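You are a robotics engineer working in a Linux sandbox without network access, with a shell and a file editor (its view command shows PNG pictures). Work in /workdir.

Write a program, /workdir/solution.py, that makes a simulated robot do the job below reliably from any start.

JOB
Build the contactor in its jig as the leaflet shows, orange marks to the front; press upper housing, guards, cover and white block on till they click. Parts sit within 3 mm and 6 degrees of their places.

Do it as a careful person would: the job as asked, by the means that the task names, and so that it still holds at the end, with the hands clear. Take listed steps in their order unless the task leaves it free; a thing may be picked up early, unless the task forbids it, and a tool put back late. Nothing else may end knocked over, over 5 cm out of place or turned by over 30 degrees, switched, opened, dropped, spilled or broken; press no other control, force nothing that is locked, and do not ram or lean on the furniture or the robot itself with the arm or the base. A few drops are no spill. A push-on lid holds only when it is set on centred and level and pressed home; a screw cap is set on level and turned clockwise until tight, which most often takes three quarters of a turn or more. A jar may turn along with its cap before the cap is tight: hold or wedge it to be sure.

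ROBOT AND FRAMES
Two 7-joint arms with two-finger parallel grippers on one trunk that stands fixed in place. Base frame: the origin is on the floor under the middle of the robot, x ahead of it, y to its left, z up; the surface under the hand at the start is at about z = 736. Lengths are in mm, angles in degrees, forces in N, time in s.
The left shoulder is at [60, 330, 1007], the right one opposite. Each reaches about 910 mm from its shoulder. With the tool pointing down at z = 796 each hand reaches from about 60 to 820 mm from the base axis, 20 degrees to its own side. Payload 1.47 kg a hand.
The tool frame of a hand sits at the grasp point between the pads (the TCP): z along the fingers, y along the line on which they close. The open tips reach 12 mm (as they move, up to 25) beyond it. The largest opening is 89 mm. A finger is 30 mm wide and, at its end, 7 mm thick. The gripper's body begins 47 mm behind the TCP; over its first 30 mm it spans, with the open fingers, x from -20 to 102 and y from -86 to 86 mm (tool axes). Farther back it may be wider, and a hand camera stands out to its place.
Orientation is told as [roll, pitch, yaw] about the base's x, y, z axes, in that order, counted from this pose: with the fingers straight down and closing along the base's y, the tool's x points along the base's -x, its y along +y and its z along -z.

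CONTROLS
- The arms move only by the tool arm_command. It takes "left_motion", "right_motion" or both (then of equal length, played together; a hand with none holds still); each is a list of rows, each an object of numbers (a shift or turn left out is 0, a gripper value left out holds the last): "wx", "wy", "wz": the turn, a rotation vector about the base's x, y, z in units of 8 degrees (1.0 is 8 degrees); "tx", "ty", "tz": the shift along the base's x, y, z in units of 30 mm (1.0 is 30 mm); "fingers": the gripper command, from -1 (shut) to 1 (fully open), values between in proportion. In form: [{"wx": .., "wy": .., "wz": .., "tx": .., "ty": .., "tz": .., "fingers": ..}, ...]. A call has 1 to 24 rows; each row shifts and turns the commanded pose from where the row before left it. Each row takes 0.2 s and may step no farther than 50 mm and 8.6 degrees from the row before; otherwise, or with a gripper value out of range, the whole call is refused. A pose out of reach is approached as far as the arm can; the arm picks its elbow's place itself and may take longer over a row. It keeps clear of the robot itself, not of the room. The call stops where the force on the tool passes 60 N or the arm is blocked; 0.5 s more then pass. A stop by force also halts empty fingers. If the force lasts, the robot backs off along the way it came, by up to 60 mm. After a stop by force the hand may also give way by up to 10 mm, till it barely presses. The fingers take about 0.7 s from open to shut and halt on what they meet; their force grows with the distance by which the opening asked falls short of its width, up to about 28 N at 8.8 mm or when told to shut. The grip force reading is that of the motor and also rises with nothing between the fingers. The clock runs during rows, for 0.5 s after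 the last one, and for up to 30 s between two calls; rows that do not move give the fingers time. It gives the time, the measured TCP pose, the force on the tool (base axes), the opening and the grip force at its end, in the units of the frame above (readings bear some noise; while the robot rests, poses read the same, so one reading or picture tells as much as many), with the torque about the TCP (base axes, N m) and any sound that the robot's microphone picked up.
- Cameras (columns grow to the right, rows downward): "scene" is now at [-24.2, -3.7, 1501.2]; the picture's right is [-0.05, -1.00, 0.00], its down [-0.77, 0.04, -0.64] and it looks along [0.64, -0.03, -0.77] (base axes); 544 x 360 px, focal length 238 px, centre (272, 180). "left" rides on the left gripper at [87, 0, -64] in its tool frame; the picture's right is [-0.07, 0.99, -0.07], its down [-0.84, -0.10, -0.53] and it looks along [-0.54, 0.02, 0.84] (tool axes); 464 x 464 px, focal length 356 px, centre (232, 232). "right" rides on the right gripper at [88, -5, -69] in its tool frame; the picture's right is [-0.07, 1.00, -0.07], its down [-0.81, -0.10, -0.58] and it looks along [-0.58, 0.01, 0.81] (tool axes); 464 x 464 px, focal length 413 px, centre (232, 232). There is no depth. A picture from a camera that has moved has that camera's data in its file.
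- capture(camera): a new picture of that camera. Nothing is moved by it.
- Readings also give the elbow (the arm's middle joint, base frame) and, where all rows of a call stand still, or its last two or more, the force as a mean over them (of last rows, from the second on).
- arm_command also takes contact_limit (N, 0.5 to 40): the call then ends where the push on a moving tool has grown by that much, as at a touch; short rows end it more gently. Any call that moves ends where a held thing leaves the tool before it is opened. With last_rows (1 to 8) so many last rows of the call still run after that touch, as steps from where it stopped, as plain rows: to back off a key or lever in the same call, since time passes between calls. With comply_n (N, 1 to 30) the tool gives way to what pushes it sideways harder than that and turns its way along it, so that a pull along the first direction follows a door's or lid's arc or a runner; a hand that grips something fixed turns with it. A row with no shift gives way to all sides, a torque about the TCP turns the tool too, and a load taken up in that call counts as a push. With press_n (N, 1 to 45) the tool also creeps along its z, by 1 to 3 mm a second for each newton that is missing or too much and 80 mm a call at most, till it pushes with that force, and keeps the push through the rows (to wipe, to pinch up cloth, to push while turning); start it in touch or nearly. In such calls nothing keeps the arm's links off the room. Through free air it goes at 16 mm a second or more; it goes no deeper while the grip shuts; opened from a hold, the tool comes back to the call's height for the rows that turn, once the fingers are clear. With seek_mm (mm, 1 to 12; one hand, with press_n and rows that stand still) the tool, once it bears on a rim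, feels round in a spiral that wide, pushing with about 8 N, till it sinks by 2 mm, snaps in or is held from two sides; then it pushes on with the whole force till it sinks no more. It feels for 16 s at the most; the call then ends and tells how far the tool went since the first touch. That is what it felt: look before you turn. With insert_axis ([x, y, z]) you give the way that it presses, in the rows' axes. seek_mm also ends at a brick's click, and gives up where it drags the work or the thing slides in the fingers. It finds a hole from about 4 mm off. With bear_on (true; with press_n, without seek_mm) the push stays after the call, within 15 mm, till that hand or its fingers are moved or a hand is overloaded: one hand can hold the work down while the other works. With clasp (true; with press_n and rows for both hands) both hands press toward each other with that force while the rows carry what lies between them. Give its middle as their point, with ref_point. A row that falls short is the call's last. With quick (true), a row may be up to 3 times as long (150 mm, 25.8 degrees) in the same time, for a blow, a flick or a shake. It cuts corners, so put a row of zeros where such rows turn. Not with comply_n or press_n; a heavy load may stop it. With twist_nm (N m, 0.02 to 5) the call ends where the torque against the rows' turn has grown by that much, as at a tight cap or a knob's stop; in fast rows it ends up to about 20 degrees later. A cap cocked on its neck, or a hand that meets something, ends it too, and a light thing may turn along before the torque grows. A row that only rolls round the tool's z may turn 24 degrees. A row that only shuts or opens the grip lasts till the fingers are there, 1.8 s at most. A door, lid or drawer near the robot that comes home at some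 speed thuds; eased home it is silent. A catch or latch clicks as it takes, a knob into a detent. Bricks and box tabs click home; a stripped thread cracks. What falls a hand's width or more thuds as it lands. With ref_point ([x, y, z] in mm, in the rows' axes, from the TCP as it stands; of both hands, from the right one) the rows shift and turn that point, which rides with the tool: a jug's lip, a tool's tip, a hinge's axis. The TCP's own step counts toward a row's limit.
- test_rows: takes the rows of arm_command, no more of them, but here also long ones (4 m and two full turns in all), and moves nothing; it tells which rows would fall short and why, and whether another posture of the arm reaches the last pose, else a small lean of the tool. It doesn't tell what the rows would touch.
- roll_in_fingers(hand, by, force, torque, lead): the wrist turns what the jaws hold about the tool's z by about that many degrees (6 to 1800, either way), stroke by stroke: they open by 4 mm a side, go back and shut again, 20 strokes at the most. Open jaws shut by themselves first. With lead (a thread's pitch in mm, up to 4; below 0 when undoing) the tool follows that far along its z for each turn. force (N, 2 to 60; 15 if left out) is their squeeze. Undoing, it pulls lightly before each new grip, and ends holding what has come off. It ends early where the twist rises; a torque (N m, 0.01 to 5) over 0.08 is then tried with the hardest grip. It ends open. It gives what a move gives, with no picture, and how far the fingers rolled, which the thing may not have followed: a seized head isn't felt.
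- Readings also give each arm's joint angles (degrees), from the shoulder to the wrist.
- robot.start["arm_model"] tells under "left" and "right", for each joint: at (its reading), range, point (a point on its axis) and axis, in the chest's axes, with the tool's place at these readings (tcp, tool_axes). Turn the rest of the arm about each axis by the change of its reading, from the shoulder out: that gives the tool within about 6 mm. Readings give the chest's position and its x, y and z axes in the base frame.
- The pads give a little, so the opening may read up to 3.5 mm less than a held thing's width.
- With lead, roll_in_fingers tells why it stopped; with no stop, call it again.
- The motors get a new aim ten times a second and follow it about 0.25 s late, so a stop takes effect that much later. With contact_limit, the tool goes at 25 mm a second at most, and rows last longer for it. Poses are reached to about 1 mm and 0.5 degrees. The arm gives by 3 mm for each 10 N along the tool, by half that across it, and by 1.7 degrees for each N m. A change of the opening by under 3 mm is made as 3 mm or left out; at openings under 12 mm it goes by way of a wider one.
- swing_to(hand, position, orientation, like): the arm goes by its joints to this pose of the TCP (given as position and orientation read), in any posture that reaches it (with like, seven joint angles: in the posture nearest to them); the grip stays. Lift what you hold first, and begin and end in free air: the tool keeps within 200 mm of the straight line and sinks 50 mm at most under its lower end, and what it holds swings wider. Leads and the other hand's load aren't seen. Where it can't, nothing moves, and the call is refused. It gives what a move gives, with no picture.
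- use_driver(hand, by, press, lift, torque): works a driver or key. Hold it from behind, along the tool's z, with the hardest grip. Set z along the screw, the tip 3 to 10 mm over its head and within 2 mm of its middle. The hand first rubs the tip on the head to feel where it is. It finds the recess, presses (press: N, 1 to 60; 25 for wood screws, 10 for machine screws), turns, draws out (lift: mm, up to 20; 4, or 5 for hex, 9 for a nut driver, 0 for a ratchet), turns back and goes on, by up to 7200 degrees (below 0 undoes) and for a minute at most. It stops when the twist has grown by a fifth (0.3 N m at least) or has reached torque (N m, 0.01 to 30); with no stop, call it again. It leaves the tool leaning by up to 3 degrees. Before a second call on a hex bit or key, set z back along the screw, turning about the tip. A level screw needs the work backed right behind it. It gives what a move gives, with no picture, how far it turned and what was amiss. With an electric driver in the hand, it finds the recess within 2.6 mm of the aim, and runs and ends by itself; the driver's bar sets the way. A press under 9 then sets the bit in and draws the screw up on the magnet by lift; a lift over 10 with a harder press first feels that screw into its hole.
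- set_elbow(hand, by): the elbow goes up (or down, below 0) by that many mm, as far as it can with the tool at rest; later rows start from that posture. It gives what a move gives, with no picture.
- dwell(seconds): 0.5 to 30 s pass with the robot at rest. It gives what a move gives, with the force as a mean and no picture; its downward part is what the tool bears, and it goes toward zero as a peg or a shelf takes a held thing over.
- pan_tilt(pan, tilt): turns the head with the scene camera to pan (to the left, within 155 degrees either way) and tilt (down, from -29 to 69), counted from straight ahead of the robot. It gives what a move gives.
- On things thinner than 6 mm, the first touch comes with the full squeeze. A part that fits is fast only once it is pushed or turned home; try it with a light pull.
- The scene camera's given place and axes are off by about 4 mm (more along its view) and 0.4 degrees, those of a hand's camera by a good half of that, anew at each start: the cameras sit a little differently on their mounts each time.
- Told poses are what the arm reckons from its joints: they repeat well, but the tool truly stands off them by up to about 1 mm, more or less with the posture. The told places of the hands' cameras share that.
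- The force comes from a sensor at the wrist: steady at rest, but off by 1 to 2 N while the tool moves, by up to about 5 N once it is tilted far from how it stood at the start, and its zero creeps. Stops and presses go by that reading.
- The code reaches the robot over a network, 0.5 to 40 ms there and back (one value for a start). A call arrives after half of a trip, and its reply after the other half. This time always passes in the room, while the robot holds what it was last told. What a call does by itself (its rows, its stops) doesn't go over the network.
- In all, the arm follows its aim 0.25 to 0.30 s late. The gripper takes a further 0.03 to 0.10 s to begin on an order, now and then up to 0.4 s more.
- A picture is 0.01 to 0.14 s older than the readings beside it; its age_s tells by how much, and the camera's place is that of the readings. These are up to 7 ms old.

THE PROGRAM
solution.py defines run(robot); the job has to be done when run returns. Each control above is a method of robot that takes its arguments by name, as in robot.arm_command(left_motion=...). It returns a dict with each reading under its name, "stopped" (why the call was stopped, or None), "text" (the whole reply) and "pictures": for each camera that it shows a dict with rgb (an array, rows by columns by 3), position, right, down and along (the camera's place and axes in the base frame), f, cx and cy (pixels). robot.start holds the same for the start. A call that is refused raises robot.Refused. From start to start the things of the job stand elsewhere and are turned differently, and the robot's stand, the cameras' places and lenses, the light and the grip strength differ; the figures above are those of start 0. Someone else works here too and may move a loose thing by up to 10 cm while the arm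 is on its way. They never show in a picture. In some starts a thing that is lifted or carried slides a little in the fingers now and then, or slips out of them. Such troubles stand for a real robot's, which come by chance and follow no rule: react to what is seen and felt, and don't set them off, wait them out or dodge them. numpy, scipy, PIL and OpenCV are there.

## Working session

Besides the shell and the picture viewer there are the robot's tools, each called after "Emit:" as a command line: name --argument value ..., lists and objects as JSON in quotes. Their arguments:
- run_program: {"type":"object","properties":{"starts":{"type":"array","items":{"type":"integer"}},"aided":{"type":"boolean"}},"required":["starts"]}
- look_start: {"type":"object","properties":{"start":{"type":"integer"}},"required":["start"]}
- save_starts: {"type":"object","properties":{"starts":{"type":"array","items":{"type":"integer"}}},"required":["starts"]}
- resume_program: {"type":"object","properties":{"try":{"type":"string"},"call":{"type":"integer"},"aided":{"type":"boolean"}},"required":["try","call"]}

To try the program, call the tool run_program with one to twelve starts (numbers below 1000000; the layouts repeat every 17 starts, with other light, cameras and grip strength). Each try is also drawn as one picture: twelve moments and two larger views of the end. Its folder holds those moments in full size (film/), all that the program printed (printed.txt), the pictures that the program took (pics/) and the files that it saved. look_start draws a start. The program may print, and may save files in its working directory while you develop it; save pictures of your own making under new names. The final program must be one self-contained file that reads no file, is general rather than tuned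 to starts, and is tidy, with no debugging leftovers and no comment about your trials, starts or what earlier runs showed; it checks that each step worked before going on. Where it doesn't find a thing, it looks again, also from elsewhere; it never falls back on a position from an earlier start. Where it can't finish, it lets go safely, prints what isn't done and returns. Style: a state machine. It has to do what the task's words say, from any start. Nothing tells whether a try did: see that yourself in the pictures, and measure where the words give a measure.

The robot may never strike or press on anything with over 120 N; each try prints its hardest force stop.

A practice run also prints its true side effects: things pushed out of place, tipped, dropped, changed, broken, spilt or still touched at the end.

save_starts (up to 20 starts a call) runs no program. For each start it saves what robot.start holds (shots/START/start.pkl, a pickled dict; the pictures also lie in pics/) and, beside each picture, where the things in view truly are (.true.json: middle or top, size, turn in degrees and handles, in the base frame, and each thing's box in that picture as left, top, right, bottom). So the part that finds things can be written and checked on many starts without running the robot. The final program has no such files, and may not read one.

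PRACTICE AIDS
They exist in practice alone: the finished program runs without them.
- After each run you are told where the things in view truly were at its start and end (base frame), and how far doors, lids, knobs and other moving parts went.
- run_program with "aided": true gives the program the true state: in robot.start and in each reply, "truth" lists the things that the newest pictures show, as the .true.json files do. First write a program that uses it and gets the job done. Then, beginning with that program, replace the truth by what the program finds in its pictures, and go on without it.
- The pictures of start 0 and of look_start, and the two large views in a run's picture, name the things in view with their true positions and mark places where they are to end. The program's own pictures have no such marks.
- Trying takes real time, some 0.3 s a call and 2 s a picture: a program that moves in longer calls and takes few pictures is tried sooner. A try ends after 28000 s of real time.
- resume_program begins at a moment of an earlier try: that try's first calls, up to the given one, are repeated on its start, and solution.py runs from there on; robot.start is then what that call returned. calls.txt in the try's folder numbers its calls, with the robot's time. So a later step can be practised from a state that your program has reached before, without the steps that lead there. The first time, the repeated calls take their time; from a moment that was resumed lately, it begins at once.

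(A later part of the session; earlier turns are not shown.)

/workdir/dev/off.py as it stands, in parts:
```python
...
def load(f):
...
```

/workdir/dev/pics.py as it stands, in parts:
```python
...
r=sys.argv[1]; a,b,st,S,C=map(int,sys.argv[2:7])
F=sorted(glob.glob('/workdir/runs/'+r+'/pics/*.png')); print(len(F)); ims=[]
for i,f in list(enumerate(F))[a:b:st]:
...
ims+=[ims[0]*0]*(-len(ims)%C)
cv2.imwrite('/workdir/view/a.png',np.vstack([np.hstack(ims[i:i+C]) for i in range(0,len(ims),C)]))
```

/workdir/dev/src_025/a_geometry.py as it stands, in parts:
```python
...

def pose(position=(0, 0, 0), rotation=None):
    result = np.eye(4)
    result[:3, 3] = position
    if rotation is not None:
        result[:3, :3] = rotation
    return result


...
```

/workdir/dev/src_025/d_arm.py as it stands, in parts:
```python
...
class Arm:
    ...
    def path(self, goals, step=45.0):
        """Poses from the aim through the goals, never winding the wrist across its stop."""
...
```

```bash
cd /workdir && cat src/f_job.py | head -400
```

```text
# ---------------------------------------------------------------- what is where

SEEN, SURE = 0.3, 0.55
TIPPINGS = [Z * 0, X * 90, Y * 90, X * 180, X * -90, Y * -90]


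class Bench:
    """What the robot knows of the bench. Parts are loose, built in, or lost (then with their last known pose)."""

    def __init__(self):
        self.scale = 0.97
        self.jig, self.trays = None, []
        self.loose, self.built, self.lost = [], [], []

    @property
    def step(self):
        return STEPS[len(self.built)]

    @property
    def things(self):
        return [self.jig, *self.trays, *self.loose, *self.built] if self.jig else []

    def others(self, body):
        return [thing for thing in self.things if thing is not body]

    def surroundings(self, but=None):
        return Surroundings([Body(TABLE, pose(Z * (self.floor - FLOOR))), *self.others(but)])

    @property
    def floor(self):
        """The height on which the parts stand in their trays."""
        return self.jig.pose[2, 3] + FLOOR - PLATE * self.scale

    @property
    def top(self):
        return max(body.corners[:, 2].max() for body in [self.jig, *self.built])

    @property
    def guide(self):
        return next(body for body in [self.jig, *self.built] if body.shape is self.step.guide)

    @property
    def seat(self):
        x, y, _ = self.guide.point((*self.step.place[:2], self.guide.shape.high[2]))
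        return upright(x, y, self.jig.point(self.step.place)[2], yaw_of(self.guide.pose))

    def seat_for(self, where):
        """The seat, turned the way that is nearest to a pose of the part."""
        twist = yaw_of(where) - yaw_of(self.seat)
        whole_periods = twist if self.step.part.shape is SPRING else twist - wrap(twist, self.step.part.period)
        return self.seat @ upright(0, 0, 0, whole_periods)

    def is_seated(self, body):
        seated = body.copy(self.seat_for(body.pose))
        miss, angle = body.middle - seated.middle, length(turn_of((inverse(seated.pose) @ body.pose)[:3, :3]))
        LOG('seated?', miss, angle)  #dev
        return (body.shape is self.step.part.shape and length(miss[:2]) < 2.4 and angle < 5
                and -4.5 < miss[2] < 2.6 + bool(self.step.part.press))

    def is_in_the_way(self, body):
        points = apply(inverse(self.jig.pose), body.point(body.shape.points))
        return (abs(points[:, :2]) < LOWER.high[:2] + 10).all(1).any()

    def neighbours(self, bodies):
        """The other loose parts that stand so near to the bodies that they may be in the hand's way."""
        def is_near(other, body):
            return length(other.point(other.shape.points) - body.middle).min() < body.shape.radius + 35

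        return [other for other in self.loose if other not in bodies and any(is_near(other, body) for body in bodies)]

    def seats(self, body):
        if body.shape is not self.step.part.shape:
            return []
        return [Target(0, where, self.top + 14 - where[2, 3]) for where in same_poses(self.step.part, self.seat)]

    def stopovers(self, body):
        """Poses on the freest spot of each tray: the nearer to upright, and its top toward the robot, the cheaper."""
        points, targets = self.surroundings(body).points[:, :2], []
        tippings = TIPPINGS + [axis * angle for axis in (X, Y) for angle in both(10) if body.shape is not SPRING]
        for tray in self.trays:
            spots = tray.point([(x, y, 0) for x in range(-80, 81, 10) for y in range(-60, 61, 10)])
            spot = max(spots, key=lambda spot: min(70, length(points - spot[:2]).min()) - spot[0] / 10)
            room, distance = min(70, length(points - spot[:2]).min()), length((spot - body.middle)[:2])
            for tipping in tippings if room > body.shape.high[:2].max() else []:
                can_be_undone = any(abs(hold.axis @ tipping) == length(tipping) for hold in PARTS[body.shape].holds)
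                cost = length(tipping) * (0.5 - room / 420) + 20 * (not can_be_undone) + distance / 100
                for where in spun(resting(body, tipping), 360, 30):
                    as_it_was = distance < 40 and where[:3, 2] @ body.pose[:3, 2] > 0.9
                    targets.append(Target(cost + 15 * as_it_was + 3 * (where[0, 2] + length(where[:2, 2])),
                                          pose(spot) @ where, 25, self.floor))
        return targets

    def lose(self, body):
        for group in (self.loose, self.built):
            if body in group:
                group.remove(body)
        self.lost.append(body)

    def is_gone(self, views, body):
        """Whether a part should show in the pictures and does not."""
        return exposure(views, body, self.things) > 0.55 and agreement(views, body, self.things) < 0.15

    def check_loose(self, views):
        for body in list(self.loose):
            if self.is_gone(views, body):
                LOG.body('GONE', body)  #dev
                self.lose(body)

    def check_built(self, views):
        while self.built and self.is_gone(views, self.built[-1]):
            LOG.body('GONE built', self.built[-1])  #dev
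            self.lose(self.built[-1])

    def has_room(self, body):
        """Whether the body can be where it is without being another part, or inside of something."""
        points = body.point(body.shape.points)
        depths = [thing.shape.distance(apply(inverse(thing.pose), points) / thing.scale) for thing in self.things]
        twins = [thing for thing in self.things if thing.shape is body.shape]
        return (np.min(depths, 0) < -0.5).mean() < 0.2 and all(length(twin.middle - body.middle) > 6 for twin in twins)

    def grounded(self, places):
        """The places, let down on the table, the trays or the jig."""
        places[:, 2] = self.floor - FLOOR
        for thing in (*self.trays, self.jig):
            is_over = (abs(apply(inverse(thing.pose), places)) < thing.shape.high * self.scale)[:, :2].all(1)
            places[is_over, 2] = thing.pose[2, 3]
        return places

    def clearance(self, body):
        """How far the body is above the table, the trays or the jig."""
        corners = unrolled(body).corners
        return (corners - self.grounded(corners.copy()))[:, 2].min()

    def settled(self, body):
        """The body, laid on its face if it is about there."""
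        body = unrolled(body)
        face = max(*body.pose[:3, :3].T, *-body.pose[:3, :3].T, key=lambda axis: axis[2])
        flat = body.copy(swing(body.middle, np.degrees(np.cross(face, Z))) @ body.pose)
        if gap(body, flat) < 2 and self.clearance(flat) < 2.5:
            return flat.copy(raised(flat.pose, -self.clearance(flat)))
        return body.copy(raised(body.pose, max(0, -self.clearance(body))))

    def recognise(self, views, guess):
        """Tells which way up and round a guessed part lies. Returns it, or None if it is not there."""
        fits = [best_fit(views, jostled(flip), (3, 3, 3, 8, 8, 8), self.things, enough=0.7) for flip in flipped(guess)]
        LOG('  flips', *('%.2f/%.0f/%.0f' % (s, evidence(views, b, self.things), self.clearance(b)) for s, b in fits))  #dev
        weighed = [(evidence(views, body, self.things) * np.interp(self.clearance(body), (-8, -1.5), (0, 1)), body)
                   for score, body in fits if score > 0.4 and self.has_room(self.settled(body))]
        weight, body = max(weighed, key=first, default=(0, None))
        if weight < 35:
            return None
        if PARTS[body.shape].period == 360:
            face_forward(views, body, self.things)
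        LOG.body('IDENT', body)  #dev
        return self.settled(body)

    def guesses(self, views, body, centre):
        """Yields agreements and poses for a lost part: as it was, lying flat, leaning, or fallen on the work."""
        parts, supports = [*self.loose, *self.built], [self.jig, *self.trays]
        yield best_fit(views, jostled(body), (3, 3, 3, 5, 5, 5), self.things, enough=SURE)
        places, flat = self.grounded(grid(body.shape, centre, 190)), []
        for tipping, period in zip(TIPPINGS, (1, 180) if body.shape is SPRING else (180, 360, 360, 180)):
            flat.append(locate(views, body, spun(resting(body, tipping), period), places, parts, supports))
        flat.sort(key=first, reverse=True)
        yield from flat[:2]
        if flat[0][0] > 0.08:
            places = grid(body.shape, flat[0][1].middle + Z * 4, body.shape.radius / 2, 9)
            yield locate(views, body, tumbled(body), places, beneath=self.things, rise=10, tilt=15, count=20)
        if length((centre - self.jig.middle)[:2]) < 90:
            height = (self.top - self.floor) / 2 + 10
            places = grid(body.shape, (*self.jig.middle[:2], self.floor + height + 10), 55, height)
            twins = [part for part in parts if part.shape is body.shape]
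            yield locate(views, body, tumbled(body), places, twins, self.things, rise=10, tilt=15, count=20)


# ---------------------------------------------------------------- the job

HEAD_TURNS = [(0, 50), (0, 58), (12, 50), (-12, 50), (0, 42)]
BENCH_HEIGHT, FARTHEST = 740, 780
ASIDE, AHEAD = 38, 0
TRIAL_SHIFTS = [(0, 0), (2.5, 0), (-2.5, 0), (0, 2.5), (0, -2.5)]
PRESS_LOADS = (10, 20, 30, 48)
MOST_TRIES = 14


class Stuck(Exception):
    """The job cannot go on."""


def report(body, trouble):
    print(f'The {PARTS[body.shape].name} {trouble}.')


class Job:
    """The state machine. Each state is a method that returns the next state."""

    def __init__(self, robot):
        self.robot, self.bench = robot, Bench()
        self.arms = [Arm(robot, 'left'), Arm(robot, 'right')]
        self.head_turns = list(HEAD_TURNS)
        self.arm = self.body = self.held = self.plan = self.doubted = None
        self.surveyed = self.misses = 0
        self.tries = [0] * len(STEPS)

    @property
    def clicked(self):
        """Whether as many clicks have been heard as are due with the present part."""
        due = sum(bool(step.part.press) for step in STEPS[:len(self.bench.built) + 1])
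        return sum(arm.clicks for arm in self.arms) >= due

    @property
    def holding(self):
        return self.arm.opening > max(0, self.plan.grip.width - SQUEEZE) + 2.5

    def count_try(self, worth=1):
        self.tries[len(self.bench.built)] += worth
        if max(self.tries) > MOST_TRIES:
            raise Stuck(f'the {self.bench.step.part.name} does not go in')

    def use(self, arm):
        if self.arm not in (None, arm):
            self.rest(ASIDE)
        self.arm = arm

    def use_nearest(self, point):
        self.use(min(self.arms, key=lambda arm: length(point - arm.shoulder) - 60 * (arm is self.arm)))

    def rest(self, outward):
        self.cross(self.arm.rest_pose(outward))
        self.arm.straighten(outward)

    def cross(self, goal, **options):
        """Moves the working hand to the goal, over what stands on the way. Returns why it stopped early, or None."""
        arm = self.arm
        line = np.linspace(arm.aim[:2, 3], goal[:2, 3], 40)
        margin = 105 + 2.5 * (180 - min(tilt_of(arm.aim), tilt_of(goal)))
        top = max((thing.corners[:, 2].max() for thing in self.bench.things
                   if length(line - thing.middle[:2]).min() < thing.shape.radius + margin), default=0)
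        load = np.vstack([body.corners for body in fingers_at(20) + fingers_at(70) + [self.held] * bool(self.held)])
        level = top + 12 - min((load @ tool[2, :3]).min() for tool in arm.path([goal]))
        corners = [arm.eased(raised(end, level - end[2, 3])) for end in (arm.aim, goal) if end[2, 3] < level]
        return arm.move(*corners, goal, **options)

    def travel(self, goal, **options):
        """The same, with a second go from a fresh posture if the joints run out. Returns whether the hand got there."""
        if self.cross(goal, **options) == OUT_OF_REACH:
            self.rest(AHEAD)
            self.cross(goal, **options)
        return self.arm.is_at(goal)

    def look_at(self, point, distance, winding, lean=0, opening=WIDEST):
        arm, surroundings = self.arm, self.bench.surroundings()
        if arm.is_twisted:
            self.rest(AHEAD)
        for more in range(0, 300, 20):
            tool = arm.viewpoint(point, distance + more, winding, lean)
            if not surroundings.crowding(raised(tool, -15), opening):
                break
        self.travel(tool, opening=opening, rest=2)
        return arm.look()

    def look_round(self, point, distance=330, lean=0):
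        windings = (50, 170, 290) if self.arm.winding(self.arm.aim) < 180 else (290, 170, 50)
        return [self.look_at(point, distance, winding, lean) for winding in windings]

    def make_plan(self, bodies):
        """Plans to take one of the bodies to its seat, or else to a stopover. Returns whether there is a way."""
        bench = self.bench
        for targets, limit in ((bench.seats, 16), (bench.stopovers, 140)):
            plans = [plan_transfer(self.arms, body, targets(body), bench.surroundings(body), limit) for body in bodies]
            options = [(plan.cost, plan, body) for plan, body in zip(plans, bodies) if plan]
            if options:
                _, self.plan, self.body = min(options, key=first)
                LOG('plan %.1f grip %.1f' % (self.plan.cost, self.plan.grip.cost), self.plan.arm.hand, self.plan.grip.width, self.plan.opening, 'Xyz'[abs(self.plan.grip.pose[:3, 1]).argmax()] + '%.0f>%.0f' % tuple(180 - tilt_of(p.pose @ self.plan.grip.pose) for p in (self.plan.body, self.plan.target)), self.plan.target.is_seat or 'STOPOVER%.0f' % tilt_of(self.plan.target.pose))  #dev
                return True
        return False

    def lower(self, tool):
        """Lowers the held part toward a tool pose and lets the lead-ins guide it. Returns whether it got there."""
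        arm, lead, goal = self.arm, self.bench.step.part.lead, tool
        arm.move(raised(tool, self.plan.target.lift), raised(tool, lead + 3), step=4, contact_limit=5)
        unloaded, level = arm.read('force'), tool[2, 3]
        for _ in range(4):
            arm.feel(raised(tool, -3), step=1.2)
            touch = arm.tool[2, 3]
            LOG('  lower', (arm.tool - tool)[:3, 3])  #dev
            if touch < level + 1 or not self.holding:
                break
            for load in (4, 7, 9, 9, 9):
                stopped = arm.bear(apply(arm.tool, self.held.pose[:3, 3]), unloaded + Z * load)
                if stopped or arm.tool[2, 3] < touch - 1.2:
                    break
            tool = pose((*arm.tool[:2, 3], level), tool[:3, :3])
            arm.move(raised(tool, arm.tool[2, 3] - level), loaded=True)
            if arm.tool[2, 3] > touch - 0.4:
                break
        miss = (arm.tool - goal)[:3, 3]
        return length(miss[:2]) < 6 and miss[2] < max(min(3, lead / 2), lead - 12)

    def release(self, where, play):
        self.arm.set_opening(self.plan.grip.width + play)
        self.body, self.held = Body(self.held.shape, where, self.bench.scale), None
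        self.bench.loose.append(self.body)
        self.arm.move(raised(self.arm.aim, 30), step=10)

    def identify(self, guess):
        """Looks at a guess from close by and from all sides. Returns the part as it lies, if it is there."""
        self.use_nearest(guess.middle)
        views = self.look_round(guess.middle, 215, lean=-10)
        LOG.keep('ident', views, [guess], self.bench.things, built=len(self.bench.built))  #dev
        return self.bench.recognise(views, guess)

    # ---- states

    def clear_view(self):
        """Sends the arms aside in turn, out of the head camera's way."""
        for arm in self.arms:
            self.use(arm)
        return self.look_over_bench

    def look_over_bench(self):
        """Finds the jig and the trays with the head camera."""
        self.use(None)
        if not self.head_turns:
            raise Stuck('the jig and its trays were not found')
        pan, tilt = self.head_turns.pop(0)
        self.robot.pan_tilt(pan=pan, tilt=tilt)
        view = View(self.robot.capture(camera='scene')['pictures']['scene'])
        bench, found = Bench(), []
        for shape in (MAGNET_TRAY, JIG, TOP_TRAY):
            places = grid(shape, (600, 0, BENCH_HEIGHT - shape.low[2]), 500)
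            score, body = locate([view], Body(shape, np.eye(4), bench.scale), spun(), places, found, rise=0)
            LOG('scene', score)  #dev
            if score < 0.22 or found and length(body.middle - found[-1].middle) > 420:
                return self.look_over_bench
            found.append(body)
        bench.jig, bench.trays = found[1], [found[2], found[0]]
        self.bench, self.surveyed = bench, 0
        return self.calibrate

    def calibrate(self):
        """Measures the jig from all sides, and with it how the camera sits. The second arm is matched to the first."""
        bench = self.bench
        tray = bench.trays[self.surveyed]
        self.use(min(self.arms, key=lambda arm: (arm is self.arm, length(tray.middle - arm.shoulder))))
        arm, jig, views = self.arm, bench.jig, []
        for distance, winding, lean in ((330, 40, 0), (215, 40, 20), (215, 150, 0), (330, 270, 15), (215, 270, 0)):
            views.append(self.look_at(jig.middle, distance, winding, lean, opening=75))
            score, jig = sight_jig(views[-1], jig, 50)
            if score < 0.2:
                return self.look_over_bench
        arm.cast = np.median([view.cast for view in views], 0)
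        gauge(views, jig)
        clear = face_forward(views, jig)
        LOG.keep('calibrate', views, [jig])  #dev
        LOG('jig', jig.pose[:3, 3], yaw_of(jig.pose), jig.scale * 100, agreement(views, jig), clear, arm.lens[:3, 3])  #dev
        if agreement(views, jig) < 0.65 or clear < 0.3:
            return self.look_over_bench
        if self.surveyed:
            arm.match((jig.pose - bench.jig.pose)[:3, 3])
            bench.jig.scale = bench.scale = (bench.scale + jig.scale) / 2
        else:
            bench.jig, bench.scale = jig, jig.scale
        return self.survey

    def survey(self):
        """Finds the parts on the next tray."""
        bench, found = self.bench, []
        tray = bench.trays[self.surveyed]
        tray.pose[2, 3], tray.scale = bench.floor, bench.scale
        views = self.look_round(tray.point(Z * 15))
        fit(views, [(tray, tray.pose, (20, 20, 0, 0, 0, 5))], blur=12)
        for part in sorted(TRAY_PARTS[tray.shape.colour], key=lambda part: -part.shape.radius):
            unseen = Body(part.shape, tray.pose, bench.scale)
            score, body = locate(views, unseen, spun(period=180 if part.period > 90 else 1),
                                 grid(part.shape, tray.pose[:3, 3], 170), found, rise=0.7)
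            if body: LOG.body('survey %.2f' % score, body)  #dev
            if score < SEEN:
                bench.lose(unseen)
                continue
            if part.period == 360:
                face_forward(views, body, [tray, *found])
            found.append(body)
        if len(found) < len(TRAY_PARTS[tray.shape.colour]) / 2:
            return self.look_over_bench
        measure_tray(views, tray, found)
        LOG.keep('survey', views, [tray, *found])  #dev
        bench.loose += found
        self.surveyed += 1
        return self.calibrate if self.surveyed < len(bench.trays) else self.choose

    def choose(self):
        """Picks the next part of the leaflet, or one that has fallen in its way, and the arm that takes it."""
        bench = self.bench
        if len(bench.built) == len(STEPS):
            return self.finish
        LOG('=====', len(bench.built), bench.step.part.name, self.tries[len(bench.built)])  #dev
        if bench.lost:
```

```bash
cd /workdir && sed -n 400,700p src/f_job.py
```

```text
        if bench.lost:
            return self.find
        self.count_try()
        strays = [body for body in bench.loose if bench.is_in_the_way(body)]
        if len(strays) == 1 and bench.is_seated(strays[0]):
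            self.body = strays[0]
            return self.inspect
        due = strays or [body for body in bench.loose if body.shape is bench.step.part.shape]
        if not (self.make_plan(due) or self.make_plan(bench.neighbours(due))):
            raise Stuck(f'the {PARTS[due[0].shape].name} cannot be gripped where it lies')
        self.use(self.plan.arm)
        return self.approach

    def approach(self):
        """Measures the part from close by."""
        arm, body, others = self.arm, self.body, self.bench.others(self.body)
        winding = arm.winding(self.plan.body.pose @ self.plan.grip.pose)
        crosswise = [w for w in (winding - 90, winding + 90) if 25 < w < 335]
        aside = min(crosswise, key=lambda w: abs(w - arm.winding(arm.aim)))
        views = [self.look_at(body.middle, 205, w) for w in (aside, winding)]
        tilt = 3 * (abs(body.pose[2, :3]).max() < 0.99999)
        play = 4, 4, 0.7 + tilt, tilt, tilt, 4
        score, seen = best_fit(views, jostled(body, angle=0), play, others, enough=SURE - 0.1)
        LOG.body('close %.2f' % score, seen)  #dev
        LOG.keep('close', views, [seen], others)  #dev
        if score < SEEN:
            report(body, 'is no longer where it was')
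            self.bench.lose(body)
            return self.choose
        body.pose = raised(seen.pose, max(0, -0.5 - self.bench.clearance(seen)))
        if PARTS[body.shape].period == 360 and face_forward(views, body, others) < 0.2:
            face_forward(self.look_round(body.middle, 205), body, others)
        return self.grasp if self.make_plan([body]) and self.plan.arm is arm else self.choose

    def grasp(self):
        """Makes sure that the part is still there, takes it and lifts it off."""
        arm, plan, body, bench = self.arm, self.plan, self.plan.body, self.bench
        tool = body.pose @ plan.grip.pose
        height = body.corners[:, 2].max() + 5 - lowest_finger(tool, plan.grip.width)
        above = pose(height * unit(Z - tool[2, 1] * tool[:3, 1])) @ tool
        if not self.travel(arm.eased(raised(above, max(0, arm.aim[2, 3] - above[2, 3] - 20))), opening=plan.opening):
            arm.failures.append(tool)
            return self.choose
        if arm.move(above, step=5, contact_limit=5):
            return self.back_out
        view, seen = arm.look(), body.copy()
        fit([view], [(seen, pose(body.middle), (2, 2, 0, 0, 0, 2))], blur=3)
        LOG('hover %.2f' % agreement([view], seen), seen.middle - body.middle, (inverse(above) @ arm.tool)[:3, 3])  #dev
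        LOG.keep('hover', [view], [seen])  #dev
        seems_moved = agreement([view], seen, bench.others(self.body)) < 0.2 or gap(seen, body) > 4
        if seems_moved and self.body is not self.doubted:
            self.doubted = self.body
            return self.approach
        arm.feel(tool, step=2.5)
        where = inverse(arm.tool) @ body.pose
        LOG('grasp', (inverse(tool) @ arm.tool)[:3, 3])  #dev
        if not arm.is_at(raised(tool, np.clip((arm.tool - tool)[2, 3], 0, max(0, plan.grip.depth - 9)))):
            return self.back_out
        arm.set_opening(plan.grip.width - SQUEEZE)
        LOG('grip', arm.opening - plan.grip.width)  #dev
        if abs(arm.opening - plan.grip.width) > 2.5:
            return self.back_out
        bench.loose.remove(self.body)
        self.held = Body(body.shape, where, bench.scale, riding=True)
        self.held.pose = pose(Y * (self.held.copy(inverse(plan.grip.pose)).middle - self.held.middle)) @ where
        self.misses = 0
        arm.move(raised(above, 15), step=10, rest=0)
        return self.carry

    def back_out(self):
        """Gives up a grasp that met something else than expected."""
        report(self.body, 'could not be gripped as planned')
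        self.arm.failures.append(self.plan.body.pose @ self.plan.grip.pose)
        self.arm.set_opening(self.plan.opening)
        self.arm.move(raised(self.arm.aim, 40), step=10)
        self.bench.lose(self.body)
        return self.choose

    def carry(self):
        """Brings the held part over its target."""
        target = self.plan.target
        goal = raised(target.pose @ inverse(self.held.pose), target.lift)
        LOG.sabotage('carry', goal)  #dev
        arrived = self.holding and self.travel(goal, step=30, rest=2)
        if not self.holding:
            return self.dropped
        if not arrived:
            self.count_try(3)
            return self.take_back
        return self.align

    def align(self):
        """Measures the part in the fingers, where it may have slid, and its guide below in one picture."""
        arm, held, bench = self.arm, self.held, self.bench
        view = arm.look()
        score, seen = best_fit([view], [held], (3, 0.5, 0.4, 1, 4, 1))
        LOG('align %.2f' % score, (seen.pose - held.pose)[:3, 3], turn_of((seen.pose @ inverse(held.pose))[:3, :3]))  #dev
        LOG.keep('align', [view], [seen, bench.guide], bench.built, prior=held.pose, guide=bench.guide.pose)  #dev
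        if held.shape is not SPRING:
            slides = [held.copy(pose(-arm.tool[2, :3] * drop) @ swing(Z * 15, Y * angle) @ held.pose)
                      for angle in (0, 7, -7, 15, -15) for drop in (0, 3, 6, 9)]
            slid_score, slid = best_fit([view], slides, (3, 1, 3, 3, 5, 2), enough=0.7)
            if slid_score > max(score + 0.15, 0.45):
                LOG('SLID %.2f' % slid_score, slid.middle - held.middle, turn_of((slid.pose @ inverse(held.pose))[:3, :3]))  #dev
                report(held, 'has slid in the fingers')
                held.pose = slid.pose
            elif score < 0.2 and self.plan.target.is_seat:
                return self.take_back
            else:
                held.pose = blend(held.pose, seen.pose, max(0, score))
        LOG.body('held', held.copy(arm.tool @ held.pose))  #dev
        if not self.plan.target.is_seat:
            return self.set_down
        guide = bench.guide
        score, seen = best_fit([view], [guide], (2, 2, 0.3, 0, 0, 2), [held, *bench.others(guide)])
        LOG('guide %.2f' % score, (inverse(guide.pose) @ seen.pose)[:3, 3])  #dev
        guide.pose = blend(guide.pose, seen.pose, np.clip(1.3 * score, 0, 1))
        return self.insert

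    def insert(self):
        """Lowers the part into its seat, and lets go only once it is down."""
        arm, held = self.arm, self.held
        seat = self.bench.seat_for(arm.tool @ held.pose)
        tool = seat @ inverse(held.pose)
        tool = LOG.spoil(tool)  #dev
        is_down = self.lower(pose(turn(Z * heading_of(tool))[:, :2] @ TRIAL_SHIFTS[self.misses]) @ tool)
        if not self.holding:
            return self.dropped
        if not is_down:
            self.misses += 1
            arm.move(raised(arm.aim, self.bench.step.part.lead), step=5)
            return self.carry if self.misses < len(TRIAL_SHIFTS) else self.take_back
        LOG('insert', self.misses, (inverse(seat) @ arm.tool @ held.pose)[:3, 3])  #dev
        self.release(seat, 5)
        return self.inspect

    def inspect(self):
        """Checks in two pictures that the part sits in its seat."""
        arm, body, bench = self.arm, self.body, self.bench
        winding = arm.winding(arm.aim)
        views = [self.look_at(body.middle, 205, w) for w in (winding, winding + np.copysign(90, 180 - winding))]
        score, seen = best_fit(views, jostled(body), (3, 3, 3, 3, 3, 3), bench.others(body), enough=SURE - 0.1)
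        if PARTS[body.shape].period == 360:
            face_forward(views, seen, bench.others(body))
        LOG.body('built %.2f' % score, seen)  #dev
        LOG.keep('inspect', views, [seen], bench.others(body))  #dev
        if score < SEEN:
            bench.lose(body)
            return self.choose
        body.pose = seen.pose
        if not bench.is_seated(body):
            return self.choose
        if not self.clicked:
            return self.press
        bench.loose.remove(body)
        bench.built.append(body)
        return self.choose

    def press(self):
        """Presses the part straight down, harder and harder, until it clicks."""
        body, press = self.body, self.bench.step.part.press
        if not press:
            raise Stuck('a part that had clicked home has come loose')
        self.count_try(2)
        arm, tool = plan_press(self.arms, body, self.arm)
        self.use(arm)
        if not self.travel(raised(tool, 22), opening=press.opening * body.scale, rest=3):
            return self.inspect
        unloaded, top = arm.read('force'), body.point(Z * press.height)
        arm.feel(raised(tool, -5), limit=3)
        LOG('top', (arm.tool - tool)[:3, 3])  #dev
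        for load in PRESS_LOADS:
            if not self.clicked and length((arm.tool - tool)[:3, 3]) < 4.5:
                arm.bear(top, unloaded + Z * load, firmly=True)
        if (arm.read('force') - unloaded)[2] > 6:
            arm.bear(top, unloaded, firmly=True)
        LOG('top after', (arm.tool - tool)[:3, 3], 'clicked', self.clicked)  #dev
        for _ in range(2):
            arm.move(raised(tool, 22), step=8)
        return self.inspect

    def take_back(self):
        """Sends the held part back to a tray, to be gripped anew."""
        report(self.held, 'goes back to a tray')
        self.arm.failures.append(self.plan.target.pose @ self.plan.grip.pose)
        grip = self.plan.grip._replace(pose=inverse(self.held.pose))
        target = plan_setting(self.arm, grip, self.bench.stopovers(self.plan.body), self.bench.surroundings(), 140)[1]
        self.plan = self.plan._replace(target=target or Target(0, self.plan.body.pose, 25, self.bench.floor))
        LOG('TAKE BACK', bool(target))  #dev
        return self.carry

    def set_down(self):
        """Sets the held part on a tray. It may tip there, so it is looked for afresh."""
        where = self.plan.target.pose
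        tool = where @ inverse(self.held.pose)
        self.arm.move(raised(tool, 20), contact_limit=5)
        self.arm.feel(raised(tool, -6), limit=3)
        LOG('set down', (self.arm.tool - tool)[:3, 3])  #dev
        self.release(where, 14)
        self.bench.lose(self.body)
        return self.choose

    def dropped(self):
        """Notes that the part is to be looked for below where it left the fingers."""
        report(self.held, 'has slipped out of the fingers')
        bench, where = self.bench, self.arm.tool @ self.held.pose
        LOG('DROPPED', where[:3, 3], self.arm.opening)  #dev
        where[2, 3] = bench.seat[2, 3] if length((where - bench.seat)[:2, 3]) < 10 else bench.floor
        bench.lose(Body(self.held.shape, where, bench.scale))
        self.held = None
        self.arm.move(self.arm.eased(raised(self.arm.aim, 40)), step=10)
        return self.choose

    def find(self):
        """Looks for a lost part where it was last known, then farther off."""
        bench = self.bench
        body = bench.lost[0]
        last = np.array([*body.middle[:2], bench.floor + 15])
        ring = [np.minimum(last + turn(Z * angle) @ X * 230, (FARTHEST, np.inf, np.inf)) for angle in range(0, 360, 60)]
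        visits = []
        near = sorted((thing.middle for thing in (bench.jig, *bench.trays)), key=lambda place: length(place - last))
        for centre in [last, *near, *ring]:
            if any(length(centre - other) < 60 for other, _ in visits):
                continue
            self.use_nearest(centre)
            views = self.look_round(centre)
            visits.append((centre, views))
            bench.check_loose(views)
            LOG.keep('find', views, [body], bench.things, centre=centre, built=len(bench.built))  #dev
            for score, guess in bench.guesses(views, body, centre):
                if guess: LOG.body('  guess %.2f' % score, guess)  #dev
                found = score > 0.22 and guess.middle[0] < FARTHEST + 90 and self.identify(guess)
                if found:
                    bench.lost.remove(body)
                    bench.loose.append(found)
                    for _, earlier in visits:
                        bench.check_built(earlier)
                    return self.choose
        raise Stuck(f'the {PARTS[body.shape].name} is nowhere to be seen')

    def give_up(self):
        """Lays down what the hand holds and tells what is left to do."""
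        print('Not built in:', ', '.join(step.part.name for step in STEPS[len(self.bench.built):]))
        if self.held:
            self.take_back()
            self.travel(raised(self.plan.target.pose @ inverse(self.held.pose), self.plan.target.lift), step=30)
            self.set_down()
        return self.finish

    def finish(self):
        """Takes the working hand clear."""
        self.use(None)


def run(robot):
    robot = LOG.wrap(robot)  #dev
    job = Job(robot)
    LOG.job = job  #dev
    state, fallback = job.clear_view, job.give_up
    while state:
        try:
            state = state()
        except (Stuck, robot.Refused) as trouble:
            print('The job cannot go on:', trouble)
            LOG('STUCK', trouble)  #dev
            state, fallback = fallback, None
```

```bash
cd /workdir && cat > dev/crop.py <<'E'
# crop.py RUN x y z first : crops of all pictures round a point
import sys,glob,cv2,numpy as np,os,json
r=sys.argv[1]; p=np.array(list(map(float,sys.argv[2:5]))); a=int(sys.argv[5]); N=int(sys.argv[6]) if len(sys.argv)>6 else 20
ims=[]
for f in sorted(glob.glob('/workdir/runs/'+r+'/pics/*.png')):
    if int(os.path.basename(f)[:3])<a: continue
    c=json.load(open(f[:-4]+'.json'))
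    d=p-c['position']; q=np.array([d@c['right'],d@c['down'],d@c['along']])
    u=q[:2]/q[2]*c['f']+[c['cx'],c['cy']]
    if q[2]<0 or (u<10).any() or (u>454).any(): continue
    im=cv2.imread(f); h=int(50*c['f']/q[2])
    im=cv2.resize(cv2.getRectSubPix(im,(2*h,2*h),tuple(map(float,u))),(250,250),interpolation=cv2.INTER_CUBIC)
    cv2.putText(im,os.path.basename(f)[:5],(2,12),0,.4,(0,255,255),1); ims.append(im)
print(len(ims)); ims=ims[:N]
ims+=[ims[0]*0]*(-len(ims)%5)
cv2.imwrite('/workdir/view/a.png',np.vstack([np.hstack(ims[i:i+5]) for i in range(0,len(ims),5)]))
E
python dev/crop.py 026_start1030 541 207 748 200 15
```

```text
59
```

View /workdir/view/a.png

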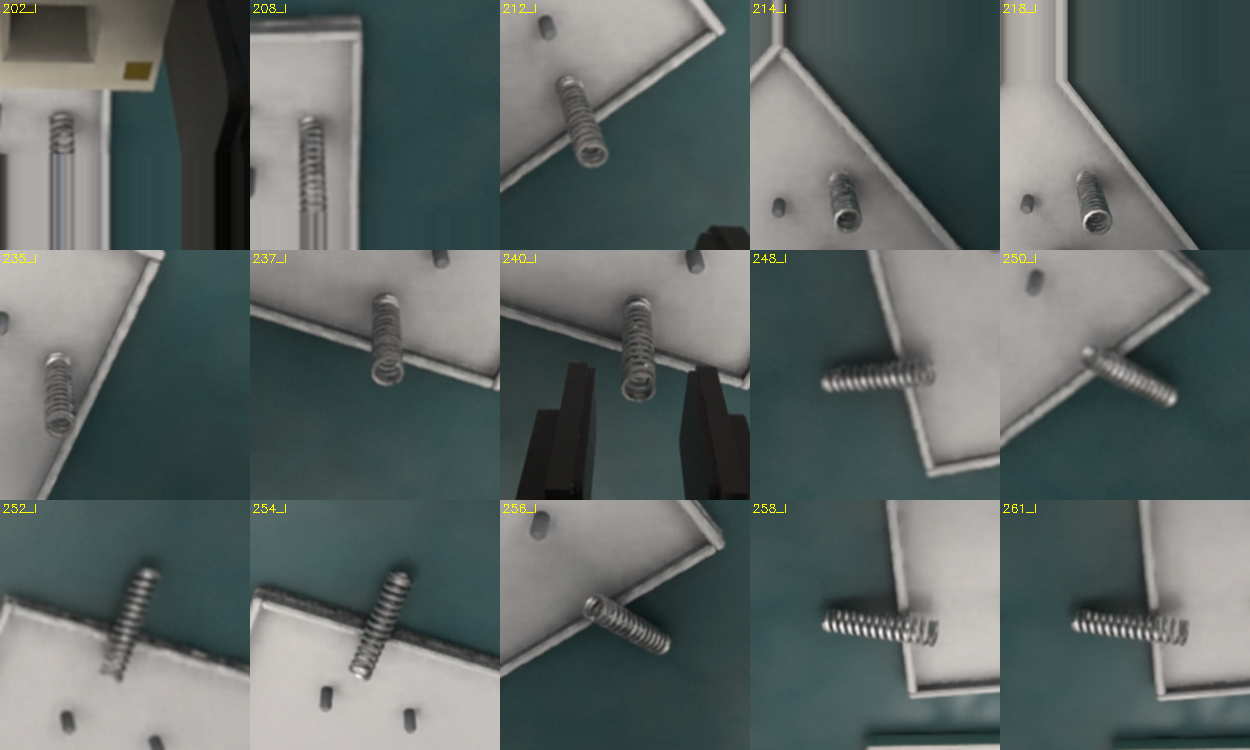

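```bash
cd /workdir && cat src/d_arm.py | sed -n 1,110p; cat dev/t24.py; cat dev/t25.py; sed -n 1,30p runs/026_start1030/calls.txt; cat runs/026_start1030/pics/254_left.json; ls runs/026_start1030/pics | grep png | head -24 | tr '\n' ' '
```

```text
# ---------------------------------------------------------------- moving

DOWNWARD = np.diag([-1.0, 1.0, -1.0])
OUT_OF_REACH = 'out of reach'
WIDEST, SQUEEZE = 88.8, 12
ARM_LENGTH, WRIST_BACK, WRIST_ASIDE = 648.9, 247, 76
JOINT_STIFFNESS = np.array([1.0, 0.75, 0.6, 0.75, 1.0, 1.5, 0.8]) * 1e6


def tip_reach(opening):
    """How far the fingertips reach beyond the TCP; they swing on links of 55 mm."""
    return np.sqrt(55 ** 2 - (opening / 2 - 9) ** 2) - 29.6


@cache
def fingers_at(opening):
    tip = pose((0, opening / 2, tip_reach(opening)), DOWNWARD)
    return [Body(FINGER, upright(0, 0, 0, yaw) @ tip, riding=True) for yaw in (0, 180)]


@cache
def finger_corners(opening):
    return np.unique(np.vstack([finger.corners for finger in fingers_at(opening)]), axis=0)


def heading_of(tool):
    """The tool's turn about the vertical."""
    return np.degrees(np.arctan2(-tool[1, 0] - tool[0, 1], tool[1, 1] - tool[0, 0]))


def lean_of(tool):
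    """What is left of the tool's turn besides its heading, as a rotation vector."""
    return turn_of(tool[:3, :3] @ DOWNWARD @ turn(-heading_of(tool) * Z))


def row_between(start, goal):
    step = [*(goal[:3, 3] - start[:3, 3]) / 30, *turn_of(goal[:3, :3] @ start[:3, :3].T) / 8]
    return dict(zip(('tx', 'ty', 'tz', 'wx', 'wy', 'wz'), map(float, step)))


class Arm:
    """One arm with its gripper and camera. aim is the commanded pose, from which rows count."""

    def __init__(self, robot, hand):
        self.robot, self.hand, self.reply = robot, hand, robot.start
        self.side = 1 if hand == 'left' else -1
        self.shoulder = np.array([60, 330 * self.side, 1007.0])
        self.offset, self.lens, self.cast = np.zeros(3), np.eye(4), None
        self.aim, self.clicks, self.failures = self.tool, 0, []
        picture = robot.start['pictures'].get(hand) or robot.capture(camera=hand)['pictures'][hand]
        self.mount = inverse(self.tool) @ View(picture).told

    def read(self, name):
        return np.array(self.reply[f'{self.hand}_{name}'])

    @property
    def tool(self):
        rotation = Rotation.from_euler('xyz', self.read('orientation'), degrees=True).as_matrix()
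        return pose(self.read('position') - self.offset, rotation @ DOWNWARD)

    @property
    def opening(self):
        return float(self.read('grip_width'))

    @property
    def is_twisted(self):
        _, _, upper_arm, _, forearm, wrist, _ = self.read('joint angles')
        return max(abs(upper_arm), abs(forearm)) > 70 or wrist < 10

    def match(self, offset):
        """Takes off the readings from now on by how much this arm sees things elsewhere than the other one."""
        self.offset, self.aim = self.offset + offset, pose(-offset) @ self.aim

    def fingers(self):
        return fingers_at(self.opening)

    def look(self):
        return View(self.robot.capture(camera=self.hand)['pictures'][self.hand], self)

    def bearing(self, point):
        return np.degrees(np.arctan2(*(point - self.shoulder)[1::-1]))

    def winding(self, tool):
        """How far the wrist is wound from its stop, where the camera would look straight outward."""
        return self.side * (heading_of(tool) - self.bearing(tool[:3, 3])) % 360

    def path(self, goals, step=45.0):
        """Poses from the aim through the goals, never winding the wrist across its stop."""
        poses = [self.aim]
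        for goal in goals:
            ends = [np.array([*p[:3, 3], *lean_of(p), self.bearing(p[:3, 3]) + self.side * self.winding(p)])
                    for p in (poses[-1], goal)]
            change = ends[1] - ends[0]
            count = int(max(length(change[:3]) / step, (length(change[3:6]) + abs(change[6])) / 8.4)) + 1
            for values in np.linspace(*ends, count + 1)[1:]:
                poses.append(pose(values[:3], turn(values[3:6]) @ turn(Z * values[6]) @ DOWNWARD))
        return poses

    def command(self, rows, **options):
        self.reply = self.robot.arm_command(**{self.hand + '_motion': rows}, **options)
        sounds = self.reply.get('heard') or ''
        self.clicks += sounds.count('snap') - sounds.count('pop')
        LOG.call(self, rows, options)  #dev
        return self.reply['stopped']

    def move(self, *goals, opening=None, step=45.0, rest=1, loaded=False, **options):
        """Moves through the goals. Returns why the robot stopped early, or None."""
        poses = self.path(goals, step)
# replays recognise() on kept ident views
exec(open('/workdir/dev/show.py').read()); exec(open('/workdir/dev/t11.py').read().split('\n',1)[1])
N={v:k for k,v in ALL.items()}
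class L:
    o=[]
    def __call__(s,*a): s.o.append(' '.join(map(str,a)).strip())
    def body(s,*a): pass
LOG=L()
def bench_of(H,d):
    b=Bench(); b.jig=H[0]; b.scale=b.jig.scale; b.trays=H[1:3]; n=d['step']; b.loose=H[3:len(H)-n]; b.built=H[len(H)-n:]; return b
def err(vs,b):
    T=[x for v in vs for x in v.truth if x['name']==N[b.shape]]
    if not T: return 'no truth'
    t=min(T,key=lambda t:length(b.middle-t['centre'])); return '%s yaw %.0f tilt %.0f/%.0f'%((b.middle-t['centre']).round(1),wrap(yaw_of(b.pose)-t['yaw'],PARTS[b.shape].period),tilt_of(b.pose),t['tilt'])
def one(f):
    vs,(g,),H,d=kept(f); b=bench_of(H,d); LOG.o=[]; t0=time.time()
    if 'guess' in d: g.pose=d['guess']
    r=b.recognise(vs,g); s=f.split('start')[1][:-10]+' '+PARTS[g.shape].name[:6]+' '+LOG.o[0][6:]+' '+(err(vs,r) if r else 'NONE '+err(vs,g))
    if r and len(sys.argv)>2:
        k=Job.__new__(Job); k.arms=[mk('left'),mk('right')]; k.bench=b; b.loose.append(r)
        try: s+=' '+(desc(k.plan) if k.make_plan([r]) else 'NOPLAN')
        except Stuck: s+=' STUCK'
    return s+' %.0fs'%(time.time()-t0)
if __name__=='__main__' and sys.argv[0].endswith('t24.py'):
    from multiprocessing import Pool
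    print(*Pool(2).map(one,sorted(glob.glob('runs/'+sys.argv[1]+'/k*ident.pkl'))),sep='\n')
# replays guesses() on kept find views
exec(open('/workdir/dev/t24.py').read())
def one(f):
    vs,(g,),H,d=kept(f); b=bench_of(H,d); t0=time.time(); o=[]
    T=[x for v in vs for x in v.truth if x['name']==N[g.shape] and all(length(h.middle-x['centre'])>7 for h in H if h.shape is g.shape)]
    for s,r in b.guesses(vs,g,d['centre']):
        e=min([length(r.middle-t['centre']) for t in T],default=999) if r else 999
        o.append('%.2f%s'%(s,'*' if e<4.5 else '~%.0f'%e if e<20 else '!' if s>.22 else ''))
        if s>.22 and e<4.5: break
    return f.split('start')[1][:-9]+' '+PARTS[g.shape].name[:5]+(' t%.0f '%T[0]['tilt'] if T else ' absent ')+' '.join(o)+' %.0fs'%(time.time()-t0)
if __name__=='__main__' and sys.argv[0].endswith('t25.py'):
    from multiprocessing import Pool
    print(*Pool(2).map(one,sorted(f for p in sys.argv[1:] for f in glob.glob('runs/'+p+'*find.pkl')),1),sep=' | ')
1 3.3 s arm_command
2 4.4 s swing_to
3 7.6 s arm_command
4 9.6 s swing_to
5 10.7 s pan_tilt
6 10.7 s capture
7 17.9 s arm_command
8 17.9 s capture
9 19.6 s arm_command
10 19.7 s capture
11 23.9 s arm_command
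12 23.9 s capture
13 28.5 s arm_command
14 28.5 s capture
15 30.3 s arm_command
16 30.3 s capture
17 36.2 s arm_command
18 36.2 s capture
19 40.2 s arm_command
20 40.2 s capture
21 44.2 s arm_command
22 44.2 s capture
23 59.4 s arm_command
24 60.6 s swing_to
25 64.4 s arm_command
26 64.4 s capture
27 66.4 s arm_command
28 66.4 s capture
29 70.8 s arm_command
30 70.8 s capture
{"position": [428.7, 116.1, 901.0], "right": [-0.6146, 0.7888, -0.0007], "down": [0.5974, 0.4661, 0.6527], "along": [0.5151, 0.4008, -0.7577], "f": 436.2, "cx": 232.0, "cy": 232.0, "age_s": 0.03}000_left.png 000_right.png 000_scene.png 007_scene.png 010_right.png 012_right.png 015_right.png 017_right.png 020_right.png 023_right.png 025_right.png 028_right.png 034_left.png 036_left.png 039_left.png 041_left.png 044_left.png 047_left.png 049_left.png 052_left.png 055_left.png 057_left.png 061_left.png 063_left.png 
```

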